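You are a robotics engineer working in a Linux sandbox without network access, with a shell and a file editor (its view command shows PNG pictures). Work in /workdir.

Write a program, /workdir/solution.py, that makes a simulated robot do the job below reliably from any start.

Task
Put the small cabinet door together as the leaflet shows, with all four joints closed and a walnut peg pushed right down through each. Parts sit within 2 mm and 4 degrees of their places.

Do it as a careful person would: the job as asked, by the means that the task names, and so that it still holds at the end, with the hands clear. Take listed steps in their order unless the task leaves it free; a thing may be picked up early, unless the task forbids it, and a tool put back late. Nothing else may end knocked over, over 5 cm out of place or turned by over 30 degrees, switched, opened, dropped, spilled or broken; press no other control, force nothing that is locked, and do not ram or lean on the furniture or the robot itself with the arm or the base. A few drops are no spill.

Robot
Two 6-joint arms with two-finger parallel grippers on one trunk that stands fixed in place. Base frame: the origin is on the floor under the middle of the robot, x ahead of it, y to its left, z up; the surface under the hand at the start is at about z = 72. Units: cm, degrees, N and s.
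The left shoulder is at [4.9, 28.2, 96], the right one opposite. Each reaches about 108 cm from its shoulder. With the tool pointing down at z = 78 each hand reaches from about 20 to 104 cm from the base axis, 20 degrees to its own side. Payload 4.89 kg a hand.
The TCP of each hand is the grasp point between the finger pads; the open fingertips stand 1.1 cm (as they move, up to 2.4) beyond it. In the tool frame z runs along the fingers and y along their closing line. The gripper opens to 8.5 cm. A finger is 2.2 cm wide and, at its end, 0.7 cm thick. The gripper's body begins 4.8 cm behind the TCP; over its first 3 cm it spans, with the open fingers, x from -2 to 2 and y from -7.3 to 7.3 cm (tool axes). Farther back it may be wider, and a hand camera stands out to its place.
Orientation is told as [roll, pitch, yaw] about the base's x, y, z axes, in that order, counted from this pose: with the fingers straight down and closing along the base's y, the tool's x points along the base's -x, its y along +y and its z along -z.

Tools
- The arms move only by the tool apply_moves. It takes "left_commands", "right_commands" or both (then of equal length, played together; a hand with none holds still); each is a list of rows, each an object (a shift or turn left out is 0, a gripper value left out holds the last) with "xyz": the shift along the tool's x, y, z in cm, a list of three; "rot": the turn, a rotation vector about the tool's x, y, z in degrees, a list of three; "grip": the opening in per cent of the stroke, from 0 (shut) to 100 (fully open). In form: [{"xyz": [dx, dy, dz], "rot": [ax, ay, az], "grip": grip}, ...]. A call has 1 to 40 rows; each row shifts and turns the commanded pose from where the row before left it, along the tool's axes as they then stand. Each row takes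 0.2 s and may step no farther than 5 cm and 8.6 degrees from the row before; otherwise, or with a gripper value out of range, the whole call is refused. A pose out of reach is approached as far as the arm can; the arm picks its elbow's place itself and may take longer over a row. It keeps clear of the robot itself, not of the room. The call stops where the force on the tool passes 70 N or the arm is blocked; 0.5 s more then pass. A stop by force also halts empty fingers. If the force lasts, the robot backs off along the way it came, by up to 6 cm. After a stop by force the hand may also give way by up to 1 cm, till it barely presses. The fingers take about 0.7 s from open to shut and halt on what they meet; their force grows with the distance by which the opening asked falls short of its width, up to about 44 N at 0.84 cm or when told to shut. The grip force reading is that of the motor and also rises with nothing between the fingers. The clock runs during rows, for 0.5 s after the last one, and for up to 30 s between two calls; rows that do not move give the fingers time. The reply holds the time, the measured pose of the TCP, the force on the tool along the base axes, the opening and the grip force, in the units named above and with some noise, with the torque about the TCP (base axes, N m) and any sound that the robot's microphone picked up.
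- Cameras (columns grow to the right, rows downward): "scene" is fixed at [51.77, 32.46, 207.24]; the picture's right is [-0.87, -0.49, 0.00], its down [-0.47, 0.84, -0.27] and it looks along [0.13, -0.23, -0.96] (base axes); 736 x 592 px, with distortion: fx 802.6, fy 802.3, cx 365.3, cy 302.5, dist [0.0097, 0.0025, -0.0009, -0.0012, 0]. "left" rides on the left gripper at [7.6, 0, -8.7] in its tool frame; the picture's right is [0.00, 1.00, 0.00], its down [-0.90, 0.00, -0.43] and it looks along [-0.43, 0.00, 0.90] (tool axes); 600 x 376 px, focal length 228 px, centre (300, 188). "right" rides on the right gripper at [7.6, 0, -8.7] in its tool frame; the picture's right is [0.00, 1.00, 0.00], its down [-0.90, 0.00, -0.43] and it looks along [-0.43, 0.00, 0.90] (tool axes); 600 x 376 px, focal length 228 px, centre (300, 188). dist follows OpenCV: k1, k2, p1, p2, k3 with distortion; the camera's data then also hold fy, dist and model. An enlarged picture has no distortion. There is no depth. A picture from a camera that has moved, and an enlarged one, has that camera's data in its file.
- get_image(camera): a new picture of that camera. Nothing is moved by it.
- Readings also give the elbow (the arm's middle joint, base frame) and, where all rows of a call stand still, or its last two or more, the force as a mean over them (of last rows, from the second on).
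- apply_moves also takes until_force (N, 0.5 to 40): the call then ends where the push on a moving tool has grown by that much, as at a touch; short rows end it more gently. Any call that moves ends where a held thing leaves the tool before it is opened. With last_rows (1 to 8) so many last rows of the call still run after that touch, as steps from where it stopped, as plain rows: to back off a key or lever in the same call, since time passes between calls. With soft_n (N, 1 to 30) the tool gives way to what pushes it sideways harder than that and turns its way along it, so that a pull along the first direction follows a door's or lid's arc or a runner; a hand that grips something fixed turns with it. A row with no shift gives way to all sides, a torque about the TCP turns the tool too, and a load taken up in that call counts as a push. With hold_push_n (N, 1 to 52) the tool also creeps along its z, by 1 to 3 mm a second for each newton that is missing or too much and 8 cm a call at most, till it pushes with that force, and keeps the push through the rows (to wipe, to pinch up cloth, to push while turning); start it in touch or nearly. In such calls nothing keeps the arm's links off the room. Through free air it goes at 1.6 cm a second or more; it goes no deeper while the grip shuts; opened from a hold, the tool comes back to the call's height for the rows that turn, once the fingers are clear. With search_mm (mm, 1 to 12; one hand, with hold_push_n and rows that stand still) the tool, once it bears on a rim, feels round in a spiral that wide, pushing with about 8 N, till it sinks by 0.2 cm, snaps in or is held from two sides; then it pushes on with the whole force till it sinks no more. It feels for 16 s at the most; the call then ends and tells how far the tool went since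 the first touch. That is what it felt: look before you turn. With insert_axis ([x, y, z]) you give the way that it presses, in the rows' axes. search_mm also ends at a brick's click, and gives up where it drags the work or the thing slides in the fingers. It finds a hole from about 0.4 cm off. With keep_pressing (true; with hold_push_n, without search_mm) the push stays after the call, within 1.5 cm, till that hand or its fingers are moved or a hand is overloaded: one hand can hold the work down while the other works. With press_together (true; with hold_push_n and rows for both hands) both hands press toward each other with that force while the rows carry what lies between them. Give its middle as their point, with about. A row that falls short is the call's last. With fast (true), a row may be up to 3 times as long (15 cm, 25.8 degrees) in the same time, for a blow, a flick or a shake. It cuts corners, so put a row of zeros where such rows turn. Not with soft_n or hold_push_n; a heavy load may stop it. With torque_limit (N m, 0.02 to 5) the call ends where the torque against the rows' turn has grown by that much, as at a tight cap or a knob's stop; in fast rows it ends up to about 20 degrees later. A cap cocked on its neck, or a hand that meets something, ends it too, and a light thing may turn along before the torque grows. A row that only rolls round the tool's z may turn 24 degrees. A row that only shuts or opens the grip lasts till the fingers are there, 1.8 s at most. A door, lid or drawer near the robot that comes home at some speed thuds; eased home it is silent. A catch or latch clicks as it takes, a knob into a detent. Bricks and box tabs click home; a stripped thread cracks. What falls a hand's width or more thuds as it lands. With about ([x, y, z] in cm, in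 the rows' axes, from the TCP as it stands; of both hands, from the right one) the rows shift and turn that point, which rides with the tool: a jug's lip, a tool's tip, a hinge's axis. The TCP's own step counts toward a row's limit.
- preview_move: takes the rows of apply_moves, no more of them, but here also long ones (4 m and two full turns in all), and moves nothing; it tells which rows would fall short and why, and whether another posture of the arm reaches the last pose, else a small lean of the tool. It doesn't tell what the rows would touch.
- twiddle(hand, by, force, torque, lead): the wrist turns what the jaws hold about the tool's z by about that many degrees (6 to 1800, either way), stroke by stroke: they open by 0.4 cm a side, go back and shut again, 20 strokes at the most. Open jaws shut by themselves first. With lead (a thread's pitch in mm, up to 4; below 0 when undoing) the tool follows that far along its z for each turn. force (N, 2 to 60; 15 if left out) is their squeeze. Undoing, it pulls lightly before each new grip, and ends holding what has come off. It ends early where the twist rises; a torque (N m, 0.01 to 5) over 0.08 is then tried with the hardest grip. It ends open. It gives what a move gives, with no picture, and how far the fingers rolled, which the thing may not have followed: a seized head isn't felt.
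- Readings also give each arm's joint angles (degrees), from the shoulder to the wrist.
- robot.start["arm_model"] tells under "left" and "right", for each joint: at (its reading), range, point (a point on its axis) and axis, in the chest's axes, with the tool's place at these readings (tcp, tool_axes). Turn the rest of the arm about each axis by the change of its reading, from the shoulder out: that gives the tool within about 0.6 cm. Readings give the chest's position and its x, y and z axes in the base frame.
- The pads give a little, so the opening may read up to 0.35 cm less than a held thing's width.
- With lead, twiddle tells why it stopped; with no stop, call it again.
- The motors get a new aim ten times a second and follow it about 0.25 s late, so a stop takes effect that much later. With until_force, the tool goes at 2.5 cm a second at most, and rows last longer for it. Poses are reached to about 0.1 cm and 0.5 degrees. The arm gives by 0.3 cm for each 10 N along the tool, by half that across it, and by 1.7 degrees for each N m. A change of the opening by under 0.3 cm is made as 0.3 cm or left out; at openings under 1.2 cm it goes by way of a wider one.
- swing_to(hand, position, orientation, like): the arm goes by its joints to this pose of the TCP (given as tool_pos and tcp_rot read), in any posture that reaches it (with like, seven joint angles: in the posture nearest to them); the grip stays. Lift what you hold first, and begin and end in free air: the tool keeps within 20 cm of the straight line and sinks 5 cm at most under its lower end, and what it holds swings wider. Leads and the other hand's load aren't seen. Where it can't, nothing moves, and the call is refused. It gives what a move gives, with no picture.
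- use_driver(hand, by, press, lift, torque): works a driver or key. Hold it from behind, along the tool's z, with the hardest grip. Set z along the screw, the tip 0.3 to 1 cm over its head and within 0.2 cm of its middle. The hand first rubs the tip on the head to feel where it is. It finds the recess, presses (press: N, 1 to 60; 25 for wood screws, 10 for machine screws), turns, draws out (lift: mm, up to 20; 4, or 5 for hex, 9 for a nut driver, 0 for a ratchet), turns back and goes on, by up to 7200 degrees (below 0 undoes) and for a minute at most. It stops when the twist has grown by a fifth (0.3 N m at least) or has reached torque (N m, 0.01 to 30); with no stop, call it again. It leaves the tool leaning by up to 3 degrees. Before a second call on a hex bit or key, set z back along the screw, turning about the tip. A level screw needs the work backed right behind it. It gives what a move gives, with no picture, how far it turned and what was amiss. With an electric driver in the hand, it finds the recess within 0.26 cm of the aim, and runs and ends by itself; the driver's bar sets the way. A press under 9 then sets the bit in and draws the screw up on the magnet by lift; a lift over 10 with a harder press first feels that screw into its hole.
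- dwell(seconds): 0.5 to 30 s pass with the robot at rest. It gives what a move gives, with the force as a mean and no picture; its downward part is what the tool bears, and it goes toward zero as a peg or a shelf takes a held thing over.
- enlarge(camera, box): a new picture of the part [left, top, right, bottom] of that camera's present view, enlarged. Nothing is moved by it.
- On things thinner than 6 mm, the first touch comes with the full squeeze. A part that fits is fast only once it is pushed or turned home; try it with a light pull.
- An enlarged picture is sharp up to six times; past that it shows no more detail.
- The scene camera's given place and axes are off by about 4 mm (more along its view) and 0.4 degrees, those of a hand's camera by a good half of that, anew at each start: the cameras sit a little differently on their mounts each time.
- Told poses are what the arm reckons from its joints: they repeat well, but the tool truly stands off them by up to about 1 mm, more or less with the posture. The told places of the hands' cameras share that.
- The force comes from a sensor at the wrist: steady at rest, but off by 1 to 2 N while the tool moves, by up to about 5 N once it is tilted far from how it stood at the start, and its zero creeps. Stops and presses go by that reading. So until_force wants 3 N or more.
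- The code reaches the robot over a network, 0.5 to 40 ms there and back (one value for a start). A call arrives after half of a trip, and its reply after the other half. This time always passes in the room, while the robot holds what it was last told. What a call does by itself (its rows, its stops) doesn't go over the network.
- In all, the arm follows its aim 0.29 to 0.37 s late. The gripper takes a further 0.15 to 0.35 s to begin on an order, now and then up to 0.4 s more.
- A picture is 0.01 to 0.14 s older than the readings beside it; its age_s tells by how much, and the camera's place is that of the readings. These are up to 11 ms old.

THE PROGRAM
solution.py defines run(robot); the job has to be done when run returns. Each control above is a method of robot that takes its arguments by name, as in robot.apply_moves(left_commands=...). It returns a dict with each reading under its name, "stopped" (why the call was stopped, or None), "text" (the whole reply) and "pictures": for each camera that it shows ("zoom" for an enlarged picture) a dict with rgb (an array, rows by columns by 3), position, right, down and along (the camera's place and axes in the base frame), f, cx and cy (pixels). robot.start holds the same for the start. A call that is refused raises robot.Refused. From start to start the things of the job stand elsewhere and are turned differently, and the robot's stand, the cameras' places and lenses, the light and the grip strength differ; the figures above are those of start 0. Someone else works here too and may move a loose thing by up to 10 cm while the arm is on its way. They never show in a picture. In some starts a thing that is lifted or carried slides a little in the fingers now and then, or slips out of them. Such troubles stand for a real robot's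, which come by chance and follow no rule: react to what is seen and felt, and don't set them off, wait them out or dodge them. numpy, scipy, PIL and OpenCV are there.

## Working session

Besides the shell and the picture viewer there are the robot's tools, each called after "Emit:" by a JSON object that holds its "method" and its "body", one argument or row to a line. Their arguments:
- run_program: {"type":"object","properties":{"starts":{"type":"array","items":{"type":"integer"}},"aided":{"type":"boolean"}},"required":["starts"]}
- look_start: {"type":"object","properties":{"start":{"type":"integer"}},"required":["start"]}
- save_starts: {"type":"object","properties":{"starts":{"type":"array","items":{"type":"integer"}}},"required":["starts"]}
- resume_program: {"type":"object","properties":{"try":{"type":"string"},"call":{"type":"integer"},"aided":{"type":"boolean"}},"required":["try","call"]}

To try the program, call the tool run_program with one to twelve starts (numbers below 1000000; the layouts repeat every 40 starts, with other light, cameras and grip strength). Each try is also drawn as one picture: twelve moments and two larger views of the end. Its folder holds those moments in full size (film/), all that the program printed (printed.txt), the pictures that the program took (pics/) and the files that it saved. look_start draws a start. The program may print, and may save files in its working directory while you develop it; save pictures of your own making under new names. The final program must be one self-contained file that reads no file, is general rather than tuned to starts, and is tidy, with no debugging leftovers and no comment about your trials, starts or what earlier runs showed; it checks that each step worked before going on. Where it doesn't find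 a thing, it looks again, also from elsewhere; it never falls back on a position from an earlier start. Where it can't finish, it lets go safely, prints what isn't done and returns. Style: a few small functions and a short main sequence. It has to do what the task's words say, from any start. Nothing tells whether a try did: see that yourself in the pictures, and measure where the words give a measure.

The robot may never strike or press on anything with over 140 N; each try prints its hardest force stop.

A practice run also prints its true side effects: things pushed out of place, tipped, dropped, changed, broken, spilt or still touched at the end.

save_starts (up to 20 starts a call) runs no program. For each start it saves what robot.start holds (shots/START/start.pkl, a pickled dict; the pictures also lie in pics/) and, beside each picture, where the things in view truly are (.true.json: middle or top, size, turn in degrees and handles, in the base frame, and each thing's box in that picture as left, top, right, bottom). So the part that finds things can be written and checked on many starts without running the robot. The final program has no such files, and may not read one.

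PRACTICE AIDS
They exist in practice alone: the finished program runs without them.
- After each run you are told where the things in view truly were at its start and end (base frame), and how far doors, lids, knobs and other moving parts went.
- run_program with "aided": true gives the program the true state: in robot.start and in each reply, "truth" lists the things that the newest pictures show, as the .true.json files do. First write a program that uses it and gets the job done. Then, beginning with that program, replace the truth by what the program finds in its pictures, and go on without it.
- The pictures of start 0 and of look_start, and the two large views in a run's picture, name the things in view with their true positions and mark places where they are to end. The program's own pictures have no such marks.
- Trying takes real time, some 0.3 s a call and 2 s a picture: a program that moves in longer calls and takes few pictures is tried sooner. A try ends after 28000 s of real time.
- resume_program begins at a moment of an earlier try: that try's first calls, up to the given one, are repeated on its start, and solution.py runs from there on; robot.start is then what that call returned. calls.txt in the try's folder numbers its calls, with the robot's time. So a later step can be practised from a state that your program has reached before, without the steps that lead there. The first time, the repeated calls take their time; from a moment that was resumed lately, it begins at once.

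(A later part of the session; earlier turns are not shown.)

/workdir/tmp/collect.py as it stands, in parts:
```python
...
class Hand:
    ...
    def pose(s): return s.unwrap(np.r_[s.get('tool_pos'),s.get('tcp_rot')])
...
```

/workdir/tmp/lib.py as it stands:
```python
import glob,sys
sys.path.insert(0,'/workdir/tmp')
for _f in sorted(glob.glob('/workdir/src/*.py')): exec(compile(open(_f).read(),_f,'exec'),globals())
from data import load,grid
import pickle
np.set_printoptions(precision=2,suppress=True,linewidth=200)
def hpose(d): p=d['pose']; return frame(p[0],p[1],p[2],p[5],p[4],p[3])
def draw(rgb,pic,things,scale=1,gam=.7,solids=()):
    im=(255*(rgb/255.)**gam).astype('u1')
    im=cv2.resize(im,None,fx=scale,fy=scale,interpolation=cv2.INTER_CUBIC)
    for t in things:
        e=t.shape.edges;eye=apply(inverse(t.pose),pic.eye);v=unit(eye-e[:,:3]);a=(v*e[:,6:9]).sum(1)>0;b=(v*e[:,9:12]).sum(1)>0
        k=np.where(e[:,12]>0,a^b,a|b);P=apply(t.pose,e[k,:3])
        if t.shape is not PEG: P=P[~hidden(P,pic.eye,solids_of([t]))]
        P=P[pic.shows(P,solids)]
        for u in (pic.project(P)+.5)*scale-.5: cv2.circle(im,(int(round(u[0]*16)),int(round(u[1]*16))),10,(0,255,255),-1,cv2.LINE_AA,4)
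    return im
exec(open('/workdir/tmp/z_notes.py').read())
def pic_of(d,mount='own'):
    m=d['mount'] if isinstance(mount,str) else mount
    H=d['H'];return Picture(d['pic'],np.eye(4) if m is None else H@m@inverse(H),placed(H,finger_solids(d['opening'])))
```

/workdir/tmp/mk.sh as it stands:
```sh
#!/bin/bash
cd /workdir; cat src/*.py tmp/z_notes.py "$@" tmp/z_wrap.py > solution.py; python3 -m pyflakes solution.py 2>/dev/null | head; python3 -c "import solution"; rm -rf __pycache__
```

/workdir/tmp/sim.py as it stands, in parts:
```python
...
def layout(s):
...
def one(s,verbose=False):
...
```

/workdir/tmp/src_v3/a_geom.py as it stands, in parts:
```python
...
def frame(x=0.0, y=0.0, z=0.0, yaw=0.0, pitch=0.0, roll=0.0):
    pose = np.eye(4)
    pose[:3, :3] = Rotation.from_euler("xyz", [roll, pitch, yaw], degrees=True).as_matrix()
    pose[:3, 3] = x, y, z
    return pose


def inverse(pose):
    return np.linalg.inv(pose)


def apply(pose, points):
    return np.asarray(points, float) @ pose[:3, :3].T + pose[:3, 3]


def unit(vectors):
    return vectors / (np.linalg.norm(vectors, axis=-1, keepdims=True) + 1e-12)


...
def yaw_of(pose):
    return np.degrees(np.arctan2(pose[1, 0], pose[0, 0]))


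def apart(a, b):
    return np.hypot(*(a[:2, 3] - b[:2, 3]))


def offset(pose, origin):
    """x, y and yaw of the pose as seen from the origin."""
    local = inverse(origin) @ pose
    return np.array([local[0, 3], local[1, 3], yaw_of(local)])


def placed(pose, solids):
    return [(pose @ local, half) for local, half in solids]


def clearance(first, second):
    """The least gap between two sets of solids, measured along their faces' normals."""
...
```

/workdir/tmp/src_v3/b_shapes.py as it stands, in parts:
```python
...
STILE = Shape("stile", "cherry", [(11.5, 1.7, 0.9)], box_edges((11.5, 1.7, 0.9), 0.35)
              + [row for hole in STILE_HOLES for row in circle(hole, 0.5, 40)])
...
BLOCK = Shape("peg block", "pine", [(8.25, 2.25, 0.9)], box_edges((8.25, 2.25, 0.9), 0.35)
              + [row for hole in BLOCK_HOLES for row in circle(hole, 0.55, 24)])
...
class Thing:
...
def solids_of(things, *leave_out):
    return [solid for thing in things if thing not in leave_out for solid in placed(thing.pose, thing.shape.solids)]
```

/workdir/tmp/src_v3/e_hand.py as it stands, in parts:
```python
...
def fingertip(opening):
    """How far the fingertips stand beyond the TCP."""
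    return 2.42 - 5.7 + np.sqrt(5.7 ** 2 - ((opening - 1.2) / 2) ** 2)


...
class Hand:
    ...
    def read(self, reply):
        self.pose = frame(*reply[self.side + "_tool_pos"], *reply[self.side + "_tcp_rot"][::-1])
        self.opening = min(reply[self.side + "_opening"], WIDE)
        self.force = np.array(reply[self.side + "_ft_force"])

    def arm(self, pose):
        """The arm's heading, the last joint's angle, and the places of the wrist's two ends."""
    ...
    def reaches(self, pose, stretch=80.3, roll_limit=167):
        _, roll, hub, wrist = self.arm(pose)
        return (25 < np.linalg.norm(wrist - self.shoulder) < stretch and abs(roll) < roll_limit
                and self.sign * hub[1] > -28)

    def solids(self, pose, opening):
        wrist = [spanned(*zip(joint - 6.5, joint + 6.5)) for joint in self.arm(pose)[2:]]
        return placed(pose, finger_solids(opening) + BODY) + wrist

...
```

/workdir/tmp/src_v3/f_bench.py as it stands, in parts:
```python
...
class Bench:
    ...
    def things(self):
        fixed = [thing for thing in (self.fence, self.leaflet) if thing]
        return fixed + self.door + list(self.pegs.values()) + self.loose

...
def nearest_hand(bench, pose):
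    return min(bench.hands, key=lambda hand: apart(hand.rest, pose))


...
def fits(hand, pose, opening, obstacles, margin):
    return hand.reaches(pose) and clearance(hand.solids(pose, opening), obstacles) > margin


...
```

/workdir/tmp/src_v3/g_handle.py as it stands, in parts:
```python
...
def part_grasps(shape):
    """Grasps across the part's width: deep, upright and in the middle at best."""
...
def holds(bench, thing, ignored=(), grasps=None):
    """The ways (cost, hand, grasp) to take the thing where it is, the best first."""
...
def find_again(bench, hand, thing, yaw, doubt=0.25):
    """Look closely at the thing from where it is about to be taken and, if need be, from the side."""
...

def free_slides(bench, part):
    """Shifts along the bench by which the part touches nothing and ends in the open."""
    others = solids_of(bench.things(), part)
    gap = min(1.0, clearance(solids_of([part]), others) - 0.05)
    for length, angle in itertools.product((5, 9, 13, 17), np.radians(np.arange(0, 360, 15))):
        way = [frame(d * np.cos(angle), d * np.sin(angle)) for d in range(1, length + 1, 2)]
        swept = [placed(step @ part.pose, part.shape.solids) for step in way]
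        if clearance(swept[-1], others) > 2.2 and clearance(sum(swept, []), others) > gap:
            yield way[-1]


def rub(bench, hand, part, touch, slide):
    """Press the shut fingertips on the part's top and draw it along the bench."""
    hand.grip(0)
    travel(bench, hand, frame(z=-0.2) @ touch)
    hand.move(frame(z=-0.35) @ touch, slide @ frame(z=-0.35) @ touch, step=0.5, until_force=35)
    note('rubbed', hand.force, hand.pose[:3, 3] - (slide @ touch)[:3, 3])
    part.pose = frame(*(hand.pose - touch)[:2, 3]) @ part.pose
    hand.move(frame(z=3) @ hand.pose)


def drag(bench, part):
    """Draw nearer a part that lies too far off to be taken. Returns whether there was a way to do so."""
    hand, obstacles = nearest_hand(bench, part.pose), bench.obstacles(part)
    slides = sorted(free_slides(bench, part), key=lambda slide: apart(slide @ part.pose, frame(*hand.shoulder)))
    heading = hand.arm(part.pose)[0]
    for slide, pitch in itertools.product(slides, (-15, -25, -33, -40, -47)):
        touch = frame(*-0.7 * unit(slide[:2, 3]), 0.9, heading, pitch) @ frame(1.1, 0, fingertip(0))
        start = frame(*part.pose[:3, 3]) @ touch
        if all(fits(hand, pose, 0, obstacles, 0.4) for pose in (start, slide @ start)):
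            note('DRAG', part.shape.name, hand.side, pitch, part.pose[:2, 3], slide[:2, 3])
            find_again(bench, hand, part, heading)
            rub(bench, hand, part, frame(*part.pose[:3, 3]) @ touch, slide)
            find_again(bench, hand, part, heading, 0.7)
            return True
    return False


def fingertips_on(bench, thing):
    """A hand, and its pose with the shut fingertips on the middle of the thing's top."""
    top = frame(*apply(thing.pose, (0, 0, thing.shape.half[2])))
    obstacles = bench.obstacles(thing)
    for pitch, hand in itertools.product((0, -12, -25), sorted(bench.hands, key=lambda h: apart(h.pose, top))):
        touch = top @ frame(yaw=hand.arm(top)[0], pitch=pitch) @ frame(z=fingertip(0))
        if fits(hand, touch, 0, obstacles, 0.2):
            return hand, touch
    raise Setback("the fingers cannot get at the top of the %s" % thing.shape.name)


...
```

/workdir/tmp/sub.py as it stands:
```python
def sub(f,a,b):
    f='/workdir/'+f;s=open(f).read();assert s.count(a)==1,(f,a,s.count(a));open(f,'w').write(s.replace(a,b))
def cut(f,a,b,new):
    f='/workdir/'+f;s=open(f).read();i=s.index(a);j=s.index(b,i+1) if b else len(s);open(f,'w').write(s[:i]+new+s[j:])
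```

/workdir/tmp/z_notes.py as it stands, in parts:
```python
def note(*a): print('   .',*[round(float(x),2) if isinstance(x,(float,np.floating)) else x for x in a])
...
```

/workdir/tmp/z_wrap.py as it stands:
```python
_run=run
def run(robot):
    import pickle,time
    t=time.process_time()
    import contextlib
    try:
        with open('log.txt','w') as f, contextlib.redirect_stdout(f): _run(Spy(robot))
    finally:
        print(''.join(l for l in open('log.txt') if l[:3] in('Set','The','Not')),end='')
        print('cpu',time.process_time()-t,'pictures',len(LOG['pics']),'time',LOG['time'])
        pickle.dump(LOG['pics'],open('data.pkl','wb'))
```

```bash
cd /workdir; export OMP_NUM_THREADS=1; python3 tmp/sim.py 22 | grep -v -E 'settled|way|DOOR|took' | head -40; grep -a -E 'DRAG|rubbed|FETCH panel|Setback|SURVEY|  panel' runs/020_start22/log.txt runs/016_start22/log.txt
```

```text
22 FAIL {'calls': 140, 'pics': 66, 'far': 0, 'takes': 6} 5 {'Setback: the panel cannot be moved': 3, 'Not done: fitting the panel, fitting the second stile, pegging joint 1, pegging joint 2, pegging joint 3, pegging joint 4': 1}
   . SLOT first stile 0
   . FETCH rail left cost 0.0 [87.2 20. ] -> [80.82 24.67]
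   . FETCH stile right cost 1.5 [77.5  7.1] -> [89.32  3.47]
   . pushed first stile left -10 [ 0.  0. -0.] [0. 0. 0.]
   . SLOT left rail 0
   . groove {0: 0.4, 180: -0.08}
   . FETCH rail left cost 1.5 [80.82 24.67] -> [92.71 13.65]
   . slid left rail left 1.68 [-0.  0.  0.] [0. 0. 0.]
   . SLOT right rail 0
   . groove {0: 0.4, 180: -0.08}
   . FETCH rail left cost 0.0 [89.1 30.9] -> [79.14  0.06]
   . slid right rail left 0.0 [ 0. -0.  0.] [0. 0. 0.]
   . SLOT panel 0
Setback: the panel cannot be moved
   . SLOT panel 0
Setback: the panel cannot be moved
   . SLOT panel 0
Setback: the panel cannot be moved
Not done: fitting the panel, fitting the second stile, pegging joint 1, pegging joint 2, pegging joint 3, pegging joint 4

stile 1 height,points,exposed,straight exposed,length [76.    2.    8.    8.   11.77] [76.    2.    8.    8.   11.77]
rail 3 height,points,exposed,straight exposed,length [76.    3.33  6.67 14.67 20.79] [76.    4.    8.   18.   38.06]
runs/020_start22/log.txt:SURVEY fence [93.21 -1.2 ] -135.08 leaflet [-11.73  11.85   1.75]
runs/020_start22/log.txt:      panel [109.46  19.73  72.9 ] 55 [-0.04 -0.17  0.    0.08]
runs/020_start22/log.txt:SURVEY fence [93.1  -1.39] -134.91 leaflet [-13.01  11.98   1.83]
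runs/020_start22/log.txt:      panel [109.32  19.75  72.9 ] 56 [-0.18 -0.15  0.    0.61]
runs/020_start22/log.txt:   . DRAG panel left -47 [109.32  19.75] [ 0. 17.]
runs/020_start22/log.txt:   . rubbed [0.4 4.8 1.4] [-0.06 -0.22 -0.21]
runs/020_start22/log.txt:   . DRAG panel left -40 [109.12  36.43] [-17.   0.]
runs/020_start22/log.txt:   . rubbed [2.9 5.6 3.7] [ 0.15  0.25 -0.18]
runs/020_start22/log.txt:   . FETCH panel left cost 0.0 [92.82 36.99] -> [81.54  9.97]
runs/020_start22/log.txt:   . rubbed [-0.4 -2.2  4.2] [ 0.08  0.   -0.18]
runs/020_start22/log.txt:Setback there is no free way for the hand
runs/020_start22/log.txt:SURVEY fence [93.2  -1.34] -134.96 leaflet [-12.14  12.     1.48]
runs/016_start22/log.txt:SURVEY fence [93.2 -1.2] -135.03 leaflet [-11.73  11.87   1.68]
runs/016_start22/log.txt:      panel [109.48  19.73  72.9 ] 55 [-0.02 -0.17  0.    0.21]
runs/016_start22/log.txt:SURVEY fence [93.08 -1.4 ] -134.89 leaflet [-13.01  12.02   1.74]
runs/016_start22/log.txt:      panel [109.36  19.75  72.9 ] 56 [-0.14 -0.15  0.    0.62]
runs/016_start22/log.txt:   . DRAG panel left -47 [109.36  19.75] [-14.72   8.5 ]
runs/016_start22/log.txt:Setback: the panel is not where it was
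runs/016_start22/log.txt:SURVEY fence [93.12 -1.43] -134.99 leaflet [-13.03  11.97   1.76]
runs/016_start22/log.txt:      panel [101.6   24.95  72.9 ] 65 [-0.1  -0.15  0.   -0.26]
runs/016_start22/log.txt:   . DRAG panel left -15 [101.6   24.95] [-16.42   4.4 ]
runs/016_start22/log.txt:Setback: the panel is not where it was
runs/016_start22/log.txt:SURVEY fence [93.13 -1.42] -134.97 leaflet [-13.01  11.98   1.79]
runs/016_start22/log.txt:      panel [98.7  25.86 72.9 ] 62 [-0.1  -0.14  0.    0.03]
runs/016_start22/log.txt:   . FETCH panel left cost 4.25 [98.7  25.86] -> [81.43  9.85]
runs/016_start22/log.txt:Setback: a peg is not right down
runs/016_start22/log.txt:SURVEY fence [93.12 -1.43] -134.9 leaflet [-13.02  11.98   1.74]
```

```bash
cd /workdir; export OMP_NUM_THREADS=1; cat > tmp/t31.py <<'EOF'
exec(open('/workdir/tmp/sim.py').read().split("if __name__")[0])
for s in range(30):
    f,l,th=layout(s)
    far=lambda t:min(np.hypot(t.pose[0,3]-4.9,t.pose[1,3]-28.2*k) for k in(1,-1))
    print(s,f.pose[:2,3].round(),round(yaw_of(f.pose)),offset(l.pose,f.pose).round(),*['%s(%d,%d)%d'%(t.shape.name[:2],*offset(t.pose,f.pose)[:2],far(t)) for t in th if t.shape is not BLOCK])
EOF
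python3 tmp/t31.py
```

```text
0 [87. -2.] -135 [ 6. 14. -0.] st(-3,-6)82 ra(-18,3)98 ra(5,-15)71 pa(-21,-19)83 st(27,-28)50 pe(15,-8)68 pe(12,-13)68 pe(23,-15)57 pe(18,-16)62
1 [87.  5.] -90 [-1. 14. -5.] st(-20,-9)72 ra(6,-22)65 ra(-26,0)82 pa(-7,-22)61 st(22,-22)60 pe(8,-4)81 pe(26,4)86 pe(27,0)81 pe(36,0)82
2 [82. -0.] -90 [13. 14.  6.] st(-21,-20)57 ra(-38,5)83 ra(-16,5)83 pa(6,-12)68 st(29,-22)54 pe(22,7)84 pe(26,-17)59 pe(30,-11)65 pe(37,0)76
3 [87.  2.] -90 [12. 10. 13.] st(2,-3)82 ra(1,-15)71 ra(-13,-15)67 pa(-26,12)94 st(40,-18)64 pe(21,-13)68 pe(19,1)83 pe(25,0)81 pe(32,2)84
4 [82.  0.] -90 [-2. 11. -9.] st(6,-16)64 ra(-13,-20)58 ra(-24,-21)55 pa(-27,-6)70 st(35,-18)58 pe(22,1)78 pe(29,11)88 pe(31,-13)63 pe(25,0)77
5 [81.  0.] -90 [-8. 15.  0.] st(18,7)84 ra(4,-11)68 ra(-11,-18)60 pa(-20,-13)63 st(24,-16)59 pe(15,-4)73 pe(26,-7)69 pe(33,-1)75 pe(40,-7)69
6 [92. -0.] -90 [ 4. 11.  6.] st(-6,-21)69 ra(-8,-5)83 ra(-33,-15)70 pa(-30,4)90 st(18,-20)66 pe(13,-4)82 pe(24,-14)72 pe(14,4)92 pe(29,2)89
7 [87.  6.] -90 [-10.  14.  -7.] st(-1,-17)68 ra(-18,-25)56 ra(-28,-26)56 pa(-24,-13)69 st(30,-20)62 pe(14,3)88 pe(22,0)82 pe(20,7)90 pe(36,1)84
8 [82. 20.] -90 [12. 10.  2.] st(0,-5)72 ra(-13,-20)56 ra(0,-22)55 pa(-35,-11)70 st(12,-12)67 pe(24,1)81 pe(18,6)87 pe(28,1)80 pe(38,5)82
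9 [91. -5.] -90 [-1. 10. -4.] st(-23,-7)79 ra(-33,6)93 ra(-43,-20)66 pa(-10,-13)76 st(9,-14)73 pe(22,4)90 pe(18,-11)75 pe(23,1)87 pe(38,-19)68
10 [87. -5.] -90 [-3. 15.  2.] st(-20,-24)59 ra(-7,-8)77 ra(-6,5)91 pa(-34,-6)76 st(10,-17)65 pe(21,10)92 pe(26,-8)73 pe(22,6)88 pe(31,8)90
11 [87. -4.] -90 [ 7. 12. -2.] st(-3,-19)68 ra(0,-7)77 ra(-25,-22)59 pa(-29,1)82 st(21,-17)64 pe(12,5)87 pe(29,5)87 pe(26,4)86 pe(41,6)90
12 [86.  6.] -135 [ 6. 14. -3.] st(7,-23)60 ra(-20,-23)79 ra(-11,-21)74 pa(-23,-1)97 st(39,-19)44 pe(0,-11)74 pe(9,6)82 pe(16,0)73 pe(25,2)66
13 [82.  0.] -90 [15. 14.  7.] st(-2,-3)77 ra(-6,-13)67 ra(-34,-18)59 pa(-20,-1)75 st(24,-16)60 pe(15,5)83 pe(24,6)84 pe(35,0)76 pe(40,-11)66
14 [88.  4.] -90 [-5. 12.  3.] st(-17,-21)62 ra(-14,3)87 ra(-39,0)84 pa(-38,-15)69 st(0,-19)68 pe(10,-5)80 pe(27,-17)65 pe(32,-2)80 pe(35,-22)60
15 [86.  6.] -90 [ 6.  8. -7.] st(-4,-24)59 ra(-13,-8)72 ra(-21,6)87 pa(6,-11)74 st(24,-20)60 pe(12,-4)79 pe(21,-14)67 pe(26,0)81 pe(36,3)83
16 [82. 10.] -90 [-1. 13.  0.] st(-8,4)82 ra(0,-15)63 ra(-20,-21)55 pa(-39,-19)60 st(30,-19)58 pe(10,-7)74 pe(17,-11)68 pe(18,-24)55 pe(40,-4)71
17 [93.  6.] -136 [-12.   9.  -2.] st(0,-20)74 ra(-5,-8)87 ra(2,-29)66 pa(-33,-10)105 st(31,-25)54 pe(10,-7)79 pe(6,-4)83 pe(16,-6)77 pe(34,8)70
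18 [86.  6.] -134 [-0. 13.  7.] st(2,-25)61 ra(-21,-11)88 ra(-4,-8)79 pa(-42,-17)100 st(16,-21)57 pe(3,-8)74 pe(26,-12)59 pe(19,6)73 pe(26,12)71
19 [82.  5.] -90 [-3.  6.  6.] st(-8,-6)72 ra(-9,-19)59 ra(-27,-16)60 pa(-38,0)79 st(15,-17)61 pe(16,-5)73 pe(20,-22)55 pe(33,-13)63 pe(23,-22)55
20 [82.  5.] -90 [-5. 16. -1.] st(-18,-21)55 ra(-37,-9)68 ra(-20,0)77 pa(-1,-11)68 st(27,-22)54 pe(15,5)84 pe(25,5)82 pe(17,-11)66 pe(41,7)84
21 [87. -0.] -90 [ 1. 13.  4.] st(-9,-23)62 ra(10,-24)59 ra(-29,-9)72 pa(-18,0)81 st(17,-15)67 pe(19,0)81 pe(13,-8)75 pe(29,-8)73 pe(26,-26)55
22 [94. -1.] -135 [-12.  12.   2.] st(5,-17)75 ra(-19,-25)84 ra(-10,-19)82 pa(-25,-3)104 st(32,-22)54 pe(17,-15)70 pe(26,4)73 pe(33,0)65 pe(31,4)69
23 [92.  5.] -90 [ -6.   8. -11.] st(7,-18)72 ra(-23,-24)63 ra(-15,-9)78 pa(-32,-9)78 st(26,-21)65 pe(15,-6)82 pe(29,-1)85 pe(30,-8)78 pe(40,4)92
24 [86.  5.] -90 [-1. 13. -2.] st(-21,-7)73 ra(-16,-26)55 ra(-33,-20)61 pa(-42,-8)75 st(13,-19)64 pe(2,-10)75 pe(16,0)82 pe(33,-16)64 pe(38,-13)68
25 [86. -1.] -90 [10. 11. -0.] st(0,-5)80 ra(-21,-15)65 ra(-37,-19)62 pa(-26,1)83 st(6,-17)66 pe(19,3)84 pe(15,-5)76 pe(21,-19)62 pe(35,2)84
26 [92. 10.] -90 [-5.  9. -4.] st(-14,-10)76 ra(-5,-27)60 ra(-36,-25)63 pa(-42,-5)84 st(14,-22)68 pe(19,3)92 pe(30,0)86 pe(26,14)101 pe(26,0)88
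27 [87.  5.] -89 [-1. 15.  0.] st(-7,8)92 ra(-3,-15)69 ra(-20,-8)73 pa(-38,-18)64 st(10,-18)68 pe(23,-13)69 pe(16,-2)81 pe(30,0)83 pe(33,0)82
28 [88. -5.] -90 [7. 8. 3.] st(-8,-15)71 ra(-36,0)82 ra(-32,-21)61 pa(-24,0)82 st(15,-22)60 pe(16,0)82 pe(20,3)86 pe(31,11)94 pe(37,2)86
29 [86.  1.] -90 [ 8.  7. -5.] st(6,-10)74 ra(-12,-23)59 ra(-38,-14)67 pa(-22,-10)70 st(10,-20)63 pe(21,-13)67 pe(24,-7)73 pe(39,-6)75 pe(33,-16)64
```

```bash
cd /workdir; export OMP_NUM_THREADS=1; cat > tmp/e.py <<'EOF'
from sub import *
cut('src/g_handle.py','def drag(','def fingertips_on(','''def drag(bench, part):
    """Draw nearer a part that lies too far off to be taken, best by its middle. Returns whether that could be done."""
    hand, obstacles = nearest_hand(bench, part.pose), bench.obstacles(part)
    slides = sorted(free_slides(bench, part), key=lambda slide: apart(slide @ part.pose, frame(*hand.shoulder)))
    heading, top = hand.arm(part.pose)[0], max((half for _, half in part.shape.solids), key=lambda half: half[2])
    near_end = part.pose[:2, :2] @ np.clip(apply(inverse(part.pose), hand.shoulder), -top, top)[:2]
    for share, slide, pitch in itertools.product((0, 0.25, 0.5, 0.8), slides, (-15, -25, -33, -40, -47)):
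        touch = frame(*share * near_end - 0.7 * unit(slide[:2, 3]), top[2], heading, pitch) @ frame(1.1, 0, fingertip(0))
        start = frame(*part.pose[:3, 3]) @ touch
        if all(fits(hand, pose, 0, obstacles, 0.4) for pose in (start, slide @ start)):
            note('DRAG', part.shape.name, hand.side, share, pitch, part.pose[:2, 3], slide[:2, 3])
            find_again(bench, hand, part, heading)
            rub(bench, hand, part, frame(*part.pose[:3, 3]) @ touch, slide)
            find_again(bench, hand, part, heading, 0.7)
            return True
    return False


''')
EOF
cd tmp; python3 e.py; cd ..; cat > tmp/t32.py <<'EOF'
exec(open('/workdir/tmp/sim.py').read().split("if __name__")[0])
_layout=layout
STAND=[0,12,17,18,22]
def layout(n):
    r=np.random.default_rng(n)
    while 1:
        a,b=STAND[r.integers(5)],r.integers(30)
        F=_layout(a)[0].pose;f,l,th=_layout(b);M=F@inverse(f.pose)
        for t in [f,l]+th: t.pose=M@t.pose
        far=[min(np.hypot(t.pose[0,3]-4.9,t.pose[1,3]-28.2*k) for k in(1,-1)) for t in th]
        if 96<max(far)<108: break
    print('[',a,b,th[int(np.argmax(far))].shape.name,round(max(far),1),']',end=' ')
    return f,l,th
a=[int(x) for x in sys.argv[1:]]
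if len(a)==1: one(a[0],True)
else:
    for s in range(*a): one(s)
EOF
(timeout 560 python3 tmp/t32.py 0 50 2 > tmp/o1.txt 2>&1 &  timeout 560 python3 tmp/t32.py 1 50 2 > tmp/o2.txt 2>&1; wait); cat tmp/o1.txt tmp/o2.txt | cut -c1-170; python3 tmp/sim.py 22 | grep -E 'OK|FAIL|DRAG'
```

```text
[ 17 8 panel 106.3 ] 0 OK {'calls': 223, 'pics': 57, 'far': 0, 'takes': 13} 9 {}
[ 22 7 panel 97.1 ] 2 OK {'calls': 215, 'pics': 54, 'far': 0, 'takes': 13} 10 {}
[ 18 28 rail 106.3 ] 4 OK {'calls': 231, 'pics': 58, 'far': 0, 'takes': 13} 10 {}
[ 17 16 panel 104.5 ] 6 OK {'calls': 310, 'pics': 85, 'far': 0, 'takes': 15} 14 {'Setback: no way is found to bring the stile to its place': 1}
[ 12 29 rail 98.9 ] 8 OK {'calls': 224, 'pics': 57, 'far': 0, 'takes': 14} 12 {}
[ 18 28 rail 106.3 ] 10 OK {'calls': 231, 'pics': 58, 'far': 0, 'takes': 13} 11 {}
[ 12 25 panel 101.9 ] 12 OK {'calls': 231, 'pics': 58, 'far': 0, 'takes': 14} 12 {}
[ 0 24 panel 106.5 ] 14 OK {'calls': 238, 'pics': 59, 'far': 0, 'takes': 15} 13 {}
[ 17 17 panel 105.7 ] 16 OK {'calls': 242, 'pics': 61, 'far': 0, 'takes': 16} 15 {}
[ 12 21 rail 96.0 ] 18 OK {'calls': 246, 'pics': 60, 'far': 0, 'takes': 16} 16 {}
[ 22 8 panel 105.9 ] 20 OK {'calls': 224, 'pics': 57, 'far': 0, 'takes': 13} 10 {}
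[ 18 10 panel 100.9 ] 22 OK {'calls': 243, 'pics': 60, 'far': 0, 'takes': 16} 14 {}
[ 18 12 panel 96.9 ] 24 OK {'calls': 223, 'pics': 57, 'far': 0, 'takes': 14} 10 {}
[ 17 7 panel 97.1 ] 26 OK {'calls': 215, 'pics': 54, 'far': 0, 'takes': 13} 10 {}
[ 18 25 panel 101.4 ] 28 OK {'calls': 232, 'pics': 58, 'far': 0, 'takes': 14} 12 {}
[ 18 12 panel 96.9 ] 30 OK {'calls': 223, 'pics': 57, 'far': 0, 'takes': 14} 11 {}
[ 22 4 panel 103.7 ] 32 OK {'calls': 223, 'pics': 56, 'far': 0, 'takes': 14} 11 {}
[ 0 0 rail 99.0 ] 34 OK {'calls': 247, 'pics': 60, 'far': 0, 'takes': 15} 11 {}
[ 22 12 panel 105.3 ] 36 OK {'calls': 234, 'pics': 59, 'far': 0, 'takes': 14} 10 {}
[ 12 21 rail 96.0 ] 38 OK {'calls': 246, 'pics': 60, 'far': 0, 'takes': 16} 13 {}
[ 17 21 rail 103.4 ] 40 OK {'calls': 252, 'pics': 62, 'far': 0, 'takes': 16} 13 {}
[ 0 23 panel 98.2 ] 42 OK {'calls': 235, 'pics': 59, 'far': 0, 'takes': 14} 10 {}
[ 22 7 panel 97.1 ] 44 OK {'calls': 215, 'pics': 54, 'far': 0, 'takes': 13} 9 {}
[ 17 27 panel 104.8 ] 46 OK {'calls': 241, 'pics': 60, 'far': 0, 'takes': 15} 11 {}
[ 0 11 panel 103.8 ] 48 OK {'calls': 266, 'pics': 83, 'far': 0, 'takes': 15} 12 {}
[ 18 28 rail 106.3 ] 1 OK {'calls': 231, 'pics': 58, 'far': 0, 'takes': 13} 10 {}
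[ 0 24 panel 106.5 ] 3 OK {'calls': 238, 'pics': 59, 'far': 0, 'takes': 15} 12 {}
[ 18 24 panel 106.1 ] 5 OK {'calls': 225, 'pics': 57, 'far': 0, 'takes': 14} 11 {}
[ 22 18 panel 107.8 ] 7 OK {'calls': 267, 'pics': 66, 'far': 0, 'takes': 17} 15 {}
[ 22 8 panel 105.9 ] 9 OK {'calls': 224, 'pics': 57, 'far': 0, 'takes': 13} 10 {}
[ 18 0 rail 96.9 ] 11 OK {'calls': 231, 'pics': 58, 'far': 0, 'takes': 15} 12 {}
[ 0 24 panel 106.5 ] 13 OK {'calls': 238, 'pics': 59, 'far': 0, 'takes': 15} 13 {}
[ 18 24 panel 106.1 ] 15 OK {'calls': 225, 'pics': 57, 'far': 0, 'takes': 14} 12 {}
[ 18 25 panel 101.4 ] 17 OK {'calls': 232, 'pics': 58, 'far': 0, 'takes': 14} 13 {}
[ 17 12 panel 104.6 ] 19 OK {'calls': 232, 'pics': 59, 'far': 0, 'takes': 15} 13 {}
[ 12 23 panel 97.9 ] 21 OK {'calls': 234, 'pics': 59, 'far': 0, 'takes': 14} 12 {}
[ 0 20 rail 101.8 ] 23 OK {'calls': 240, 'pics': 59, 'far': 0, 'takes': 14} 12 {}
[ 17 4 panel 103.4 ] 25 OK {'calls': 215, 'pics': 54, 'far': 0, 'takes': 13} 10 {}
[ 0 20 rail 101.8 ] 27 OK {'calls': 240, 'pics': 59, 'far': 0, 'takes': 14} 13 {}
[ 12 15 rail 102.0 ] 29 OK {'calls': 250, 'pics': 62, 'far': 0, 'takes': 16} 14 {}
[ 17 27 panel 104.8 ] 31 OK {'calls': 241, 'pics': 60, 'far': 0, 'takes': 15} 13 {}
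[ 22 13 panel 103.0 ] 33 OK {'calls': 264, 'pics': 64, 'far': 0, 'takes': 18} 38 {}
[ 0 10 panel 101.7 ] 35 OK {'calls': 245, 'pics': 61, 'far': 0, 'takes': 16} 13 {}
[ 0 21 rail 96.4 ] 37 OK {'calls': 246, 'pics': 60, 'far': 0, 'takes': 16} 12 {}
[ 12 16 panel 97.2 ] 39 FAIL {'calls': 228, 'pics': 86, 'far': 0, 'takes': 2} 5 {'Setback: no way is found to bring the stile to its place': 3, 'Not done: fitting the fir
[ 18 28 rail 106.3 ] 41 OK {'calls': 231, 'pics': 58, 'far': 0, 'takes': 13} 10 {}
[ 17 1 rail 107.7 ] 43 OK {'calls': 267, 'pics': 66, 'far': 0, 'takes': 17} 14 {}
[ 22 17 panel 105.3 ] 45 OK {'calls': 254, 'pics': 63, 'far': 0, 'takes': 17} 13 {}
[ 0 22 panel 98.1 ] 47 OK {'calls': 237, 'pics': 59, 'far': 0, 'takes': 14} 10 {}
[ 0 10 panel 101.7 ] 49 OK {'calls': 245, 'pics': 61, 'far': 0, 'takes': 16} 12 {}
22 OK {'calls': 234, 'pics': 59, 'far': 0, 'takes': 14} 10 {}
   . DRAG panel left 0.25 -47 [109.5  19.9] [-14.72   8.5 ]
```

```bash
cd /workdir; export OMP_NUM_THREADS=1; for n in 39 6 7 33; do python3 tmp/t32.py $n | grep -E 'OK|FAIL|DRAG|FETCH|Setback|SLOT' | cut -c1-150 | head -34; done
```

```text
[ 12 16 panel 97.2 ] 39 FAIL {'calls': 228, 'pics': 86, 'far': 0, 'takes': 2} 5 {'Setback: no way is found to bring the stile to its place': 3, 'Not d
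   . SLOT first stile 0
   . FETCH peg left cost 0.0 [73.71  3.94] -> [60.57 -2.6 ]
   . FETCH rail left cost 0.0 [75.04 16.46] -> [67.01 24.96]
   . DRAG stile left 0 -25 [95.84  8.42] [6.36 6.36]
   . DRAG stile left 0 -33 [102.2   14.79] [2.5  4.33]
   . DRAG stile left 0 -33 [104.7   19.12] [0. 9.]
   . DRAG stile left 0 -33 [104.7   28.12] [-0. -9.]
   . DRAG stile left 0 -33 [104.7   19.12] [0. 9.]
   . DRAG stile left 0 -33 [104.7   28.12] [-0. -9.]
Setback: no way is found to bring the stile to its place
   . SLOT first stile 0
   . DRAG stile left 0 -33 [104.7   19.12] [0. 9.]
   . DRAG stile left 0 -33 [104.7   28.12] [-0. -9.]
   . DRAG stile left 0 -33 [104.7   19.12] [0. 9.]
   . DRAG stile left 0 -33 [104.7   28.12] [-0. -9.]
   . DRAG stile left 0 -33 [104.7   19.12] [0. 9.]
   . DRAG stile left 0 -33 [104.7   28.12] [-0. -9.]
Setback: no way is found to bring the stile to its place
   . SLOT first stile 0
   . DRAG stile left 0 -33 [104.7   19.12] [0. 9.]
   . DRAG stile left 0 -33 [104.7   28.12] [-0. -9.]
   . DRAG stile left 0 -33 [104.7   19.12] [0. 9.]
   . DRAG stile left 0 -33 [104.7   28.12] [-0. -9.]
   . DRAG stile left 0 -33 [104.7   19.12] [0. 9.]
   . DRAG stile left 0 -33 [104.7   28.12] [-0. -9.]
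Setback: no way is found to bring the stile to its place
[ 17 16 panel 104.5 ] 6 OK {'calls': 310, 'pics': 85, 'far': 0, 'takes': 15} 12 {'Setback: no way is found to bring the stile to its place': 1}
   . SLOT first stile 0
   . FETCH peg left cost 0.0 [80.86  4.1 ] -> [67.67 -2.35]
   . FETCH rail left cost 0.0 [82.29 16.61] -> [74.31 25.16]
   . DRAG stile left 0.25 -47 [103.02   8.41] [6.36 6.36]
   . DRAG stile left 0.5 -47 [109.39  14.78] [2.5  4.33]
   . DRAG stile left 0.8 -47 [111.89  19.11] [0. 9.]
   . DRAG stile left 0.5 -47 [111.89  28.11] [2.5  4.33]
   . DRAG stile left 0.8 -40 [114.39  32.44] [-2.5  -4.33]
   . DRAG stile left 0.5 -47 [111.89  28.11] [2.5  4.33]
Setback: no way is found to bring the stile to its place
   . SLOT first stile 0
   . FETCH stile left cost 0.0 [58.41 -1.63] -> [89.01 10.16]
   . SLOT left rail 0
   . FETCH rail left cost 0.0 [92.94 35.84] -> [92.51 20.31]
   . SLOT right rail 0
   . FETCH rail left cost 0.0 [74.31 25.16] -> [78.8   6.87]
   . SLOT panel 0
   . DRAG panel left 0 -33 [107.58  47.63] [-17.   0.]
   . FETCH panel left cost 0.0 [90.58 47.63] -> [82.01 17.31]
   . SLOT second stile 0
   . DRAG stile left 0.8 -47 [114.39  32.44] [-16.42   4.4 ]
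   . FETCH stile left cost 1.65 [97.97 36.84] -> [82.78 16.52]
   . FETCH peg left cost 4.17 [73.07  1.32] -> [97.69 15.03]
   . FETCH peg right cost 0.0 [67.67 -2.35] -> [83.98  1.59]
   . FETCH peg left cost 0.0 [62.94 10.15] -> [78.94  6.73]
   . FETCH peg left cost 0.0 [ 61.27 -18.9 ] -> [92.65 20.17]
[ 22 18 panel 107.8 ] 7 OK {'calls': 267, 'pics': 66, 'far': 0, 'takes': 17} 14 {}
   . SLOT first stile 0
   . FETCH peg left cost 0.0 [85.06  2.93] -> [78.7  22.55]
   . FETCH rail left cost 0.0 [90.71  8.28] -> [85.05 28.92]
   . FETCH stile left cost 3.3 [74.19 15.55] -> [89.32  3.47]
   . SLOT left rail 0
   . FETCH rail left cost 3.12 [100.86  22.67] -> [72.34 16.18]
   . FETCH rail left cost 1.5 [72.34 16.18] -> [92.71 13.65]
   . SLOT right rail 0
   . FETCH rail left cost 0.0 [85.05 28.92] -> [79.14  0.06]
   . SLOT panel 0
   . DRAG panel left 0 -47 [111.86  41.66] [0. 5.]
   . DRAG panel left 0.25 -47 [111.86  46.66] [-17.   0.]
   . FETCH panel left cost 0.0 [94.86 46.66] -> [82.24 10.53]
   . SLOT second stile 0
   . FETCH stile left cost 0.0 [66.95  2.22] -> [83.02  9.75]
   . FETCH peg left cost 4.17 [78.7  22.55] -> [97.94  8.43]
   . FETCH peg right cost 0.0 [ 84.63 -19.46] -> [84.38 -5.16]
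   . FETCH peg right cost 0.0 [ 66.42 -10.48] -> [79.28 -0.08]
   . FETCH peg right cost 0.0 [ 83.93 -28.76] -> [ 61.78 -28.38]
   . FETCH peg left cost 2.0 [ 61.78 -28.38] -> [92.85 13.51]
[ 22 13 panel 103.0 ] 33 OK {'calls': 264, 'pics': 64, 'far': 0, 'takes': 18} 34 {}
   . SLOT first stile 0
   . FETCH rail left cost 0.0 [89.14 12.98] -> [78.7  22.55]
   . FETCH stile right cost 7.3 [92.38  3.31] -> [ 40.55 -11.43]
   . FETCH stile right cost 1.5 [ 40.55 -11.43] -> [89.32  3.47]
   . SLOT left rail 0
   . FETCH rail left cost 1.5 [78.7  22.55] -> [92.71 13.65]
   . SLOT right rail 0
   . FETCH stile right cost 0.0 [64.58 -6.33] -> [61.75 -2.92]
   . FETCH rail left cost 3.12 [105.48  36.63] -> [91.41 35.29]
   . FETCH rail left cost 0.0 [91.41 35.29] -> [79.14  0.06]
   . SLOT panel 0
   . FETCH panel left cost 6.63 [107.09  15.21] -> [91.42 31.05]
   . FETCH panel left cost 0.0 [91.42 31.05] -> [82.24 10.53]
   . SLOT second stile 0
   . FETCH stile left cost 0.0 [61.75 -2.92] -> [83.02  9.75]
   . FETCH peg left cost 4.17 [ 87.05 -15.88] -> [97.94  8.43]
   . FETCH peg right cost 0.0 [ 81.5  -22.91] -> [84.38 -5.16]
   . FETCH peg right cost 0.0 [ 68.23 -25.68] -> [79.28 -0.08]
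   . FETCH peg left cost 2.0 [ 56.74 -21.36] -> [92.85 13.51]
```

```bash
cd /workdir; export OMP_NUM_THREADS=1; cat > tmp/t33.py <<'EOF'
exec(open('/workdir/tmp/t32.py').read().split("a=[int")[0])
for n in (39,6):
    f,l,th=layout(n);b=Bench(R(n));b.fence,b.leaflet,b.loose=f,l,th
    t=th[0];print(offset(t.pose,f.pose),t.pose[:2,3],offset(l.pose,f.pose),clearance(solids_of([t]),solids_of([f])))
    ob=b.obstacles(t);res=collections.Counter()
    for g,h in itertools.product(part_grasps(STILE),b.hands):
        p=t.pose@g.pose
        if not h.reaches(p): res[h.side,'far']+=1;continue
        S=h.solids(p,g.opening);c=[(round(clearance([s],[o]),2),i,j) for i,s in enumerate(S) for j,o in enumerate(ob)]
        m=min(c);res[h.side,m[1],m[2]]+=1
        if m[0]>-.5: print(h.side,round(g.cost,1),g.pose[:3,3],m)
    print(res,len(ob))
EOF
python3 tmp/t33.py
```

```text
[ 12 16 panel 97.2 ] [-8.78  4.86 17.22] [95.84  8.42] [-0.54 13.19  0.04] 0.11025129142359003
Counter({('left', 'far'): 350, ('right', 'far'): 310, ('right', 11, 18): 40}) 19
[ 17 16 panel 104.5 ] [-8.78  4.86 17.22] [103.02   8.41] [-0.54 13.19  0.04] 0.11025129142360512
Counter({('left', 'far'): 350, ('right', 'far'): 350}) 19
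```

```bash
cd /workdir; export OMP_NUM_THREADS=1; cat > tmp/e.py <<'EOF'
from sub import *
cut('src/g_handle.py','def free_slides(','def rub(','''def awkwardness(bench, part, pose):
    """How hard the part would be to take at that pose."""
    ways = holds(bench, Thing(part.shape, pose), [part])
    tightness = max(0, 2.5 - clearance(placed(pose, part.shape.solids), solids_of(bench.things(), part)))
    return tightness + (ways[0][0] if ways else apart(pose, frame(*nearest_hand(bench, pose).shoulder)))


def helpful_slides(bench, part):
    """Shifts along the bench by which the part touches nothing and gets easier to take, the best first."""
    others, slides = solids_of(bench.things(), part), []
    gap, now = min(1.0, clearance(solids_of([part]), others) - 0.05), awkwardness(bench, part, part.pose)
    for length, angle in itertools.product((5, 11, 17), np.radians(yaw_of(bench.fence.pose) + np.arange(0, 360, 10))):
        way = [frame(d * np.cos(angle), d * np.sin(angle)) for d in range(1, length + 1, 2)]
        if clearance([solid for step in way for solid in placed(step @ part.pose, part.shape.solids)], others) > gap:
            slides.append((awkwardness(bench, part, way[-1] @ part.pose), way[-1]))
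    return [slide for cost, slide in sorted(slides, key=lambda pair: pair[0]) if cost < now - 1]


''')
sub('src/g_handle.py','''    hand, obstacles = nearest_hand(bench, part.pose), bench.obstacles(part)
    slides = sorted(free_slides(bench, part), key=lambda slide: apart(slide @ part.pose, frame(*hand.shoulder)))
''','''    hand, obstacles, slides = nearest_hand(bench, part.pose), bench.obstacles(part), helpful_slides(bench, part)
''')
sub('src/g_handle.py','''    for share, slide, pitch in itertools.product((0, 0.25, 0.5, 0.8), slides, (-15, -25, -33, -40, -47)):''','''    for slide, share, pitch in itertools.product(slides, (0, 0.25, 0.5, 0.8), (-15, -25, -33, -40, -47)):''')
EOF
cd tmp; python3 e.py; cd ..; for n in 39 6 7 4 14 43; do python3 tmp/t32.py $n | grep -E 'OK|FAIL|DRAG|FETCH stile|Setback' | cut -c1-150 | head -14; done; python3 tmp/sim.py 22 | grep -E 'OK|FAIL|DRAG';python3 tmp/sim.py 17 | grep -E 'OK|FAIL|DRAG'; python3 tmp/sim.py 18 | grep -E 'OK|FAIL|DRAG'
```

```text
[ 12 16 panel 97.2 ] 39 OK {'calls': 254, 'pics': 63, 'far': 0, 'takes': 16} 13 {}
   . DRAG stile left 0 -15 [95.84  8.42] [-2.13 -4.53]
   . FETCH stile right cost 8.8 [93.72  3.9 ] -> [39.36 -2.55]
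   . FETCH stile left cost 0.0 [39.36 -2.55] -> [81.82 10.07]
   . FETCH stile left cost 0.0 [51.3  -1.95] -> [75.54 16.38]
[ 17 16 panel 104.5 ] 6 FAIL {'calls': 83, 'pics': 50, 'far': 0, 'takes': 2} 4 {'Setback: the stile cannot be moved': 3, 'Not done: fitting the first 
Setback: the stile cannot be moved
Setback: the stile cannot be moved
Setback: the stile cannot be moved
[ 22 18 panel 107.8 ] 7 OK {'calls': 259, 'pics': 64, 'far': 0, 'takes': 17} 15 {}
   . FETCH stile left cost 3.3 [74.19 15.55] -> [89.32  3.47]
   . DRAG panel left 0.25 -47 [111.86  41.66] [-16.93  -1.5 ]
   . FETCH stile left cost 0.0 [66.95  2.22] -> [83.02  9.75]
[ 18 28 rail 106.3 ] 4 OK {'calls': 222, 'pics': 56, 'far': 0, 'takes': 13} 13 {}
   . FETCH stile left cost 0.0 [81.19 22.71] -> [81.56 10.08]
   . DRAG rail left 0.25 -47 [111.16  31.98] [-15.49   7.01]
   . FETCH stile left cost 0.0 [59.18 10.6 ] -> [75.19 16.3 ]
[ 0 24 panel 106.5 ] 14 OK {'calls': 238, 'pics': 59, 'far': 0, 'takes': 15} 11 {}
   . FETCH stile left cost 0.0 [62.9   1.68] -> [82.24  2.03]
   . FETCH stile left cost 1.65 [96.82 18.48] -> [75.98  8.35]
[ 17 1 rail 107.7 ] 43 OK {'calls': 258, 'pics': 64, 'far': 0, 'takes': 16} 21 {}
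   . FETCH stile left cost 4.38 [101.83  26.79] -> [91.41 37.72]
   . FETCH stile left cost 0.0 [91.41 37.72] -> [89.01 10.16]
   . DRAG rail left 0.8 -47 [112.5   24.28] [-1.31 16.95]
   . DRAG rail left 0 -47 [111.18  41.23] [-16.92   1.65]
   . FETCH stile left cost 0.0 [61.73  5.73] -> [82.78 16.52]
22 OK {'calls': 234, 'pics': 59, 'far': 0, 'takes': 14} 11 {}
   . DRAG panel left 0.25 -47 [109.5  19.9] [-15.41   7.17]
17 OK {'calls': 242, 'pics': 61, 'far': 0, 'takes': 16} 12 {}
18 OK {'calls': 231, 'pics': 59, 'far': 0, 'takes': 15} 11 {}
```

```bash
cd /workdir; tmp/mk.sh
```

```text
(no output)
```

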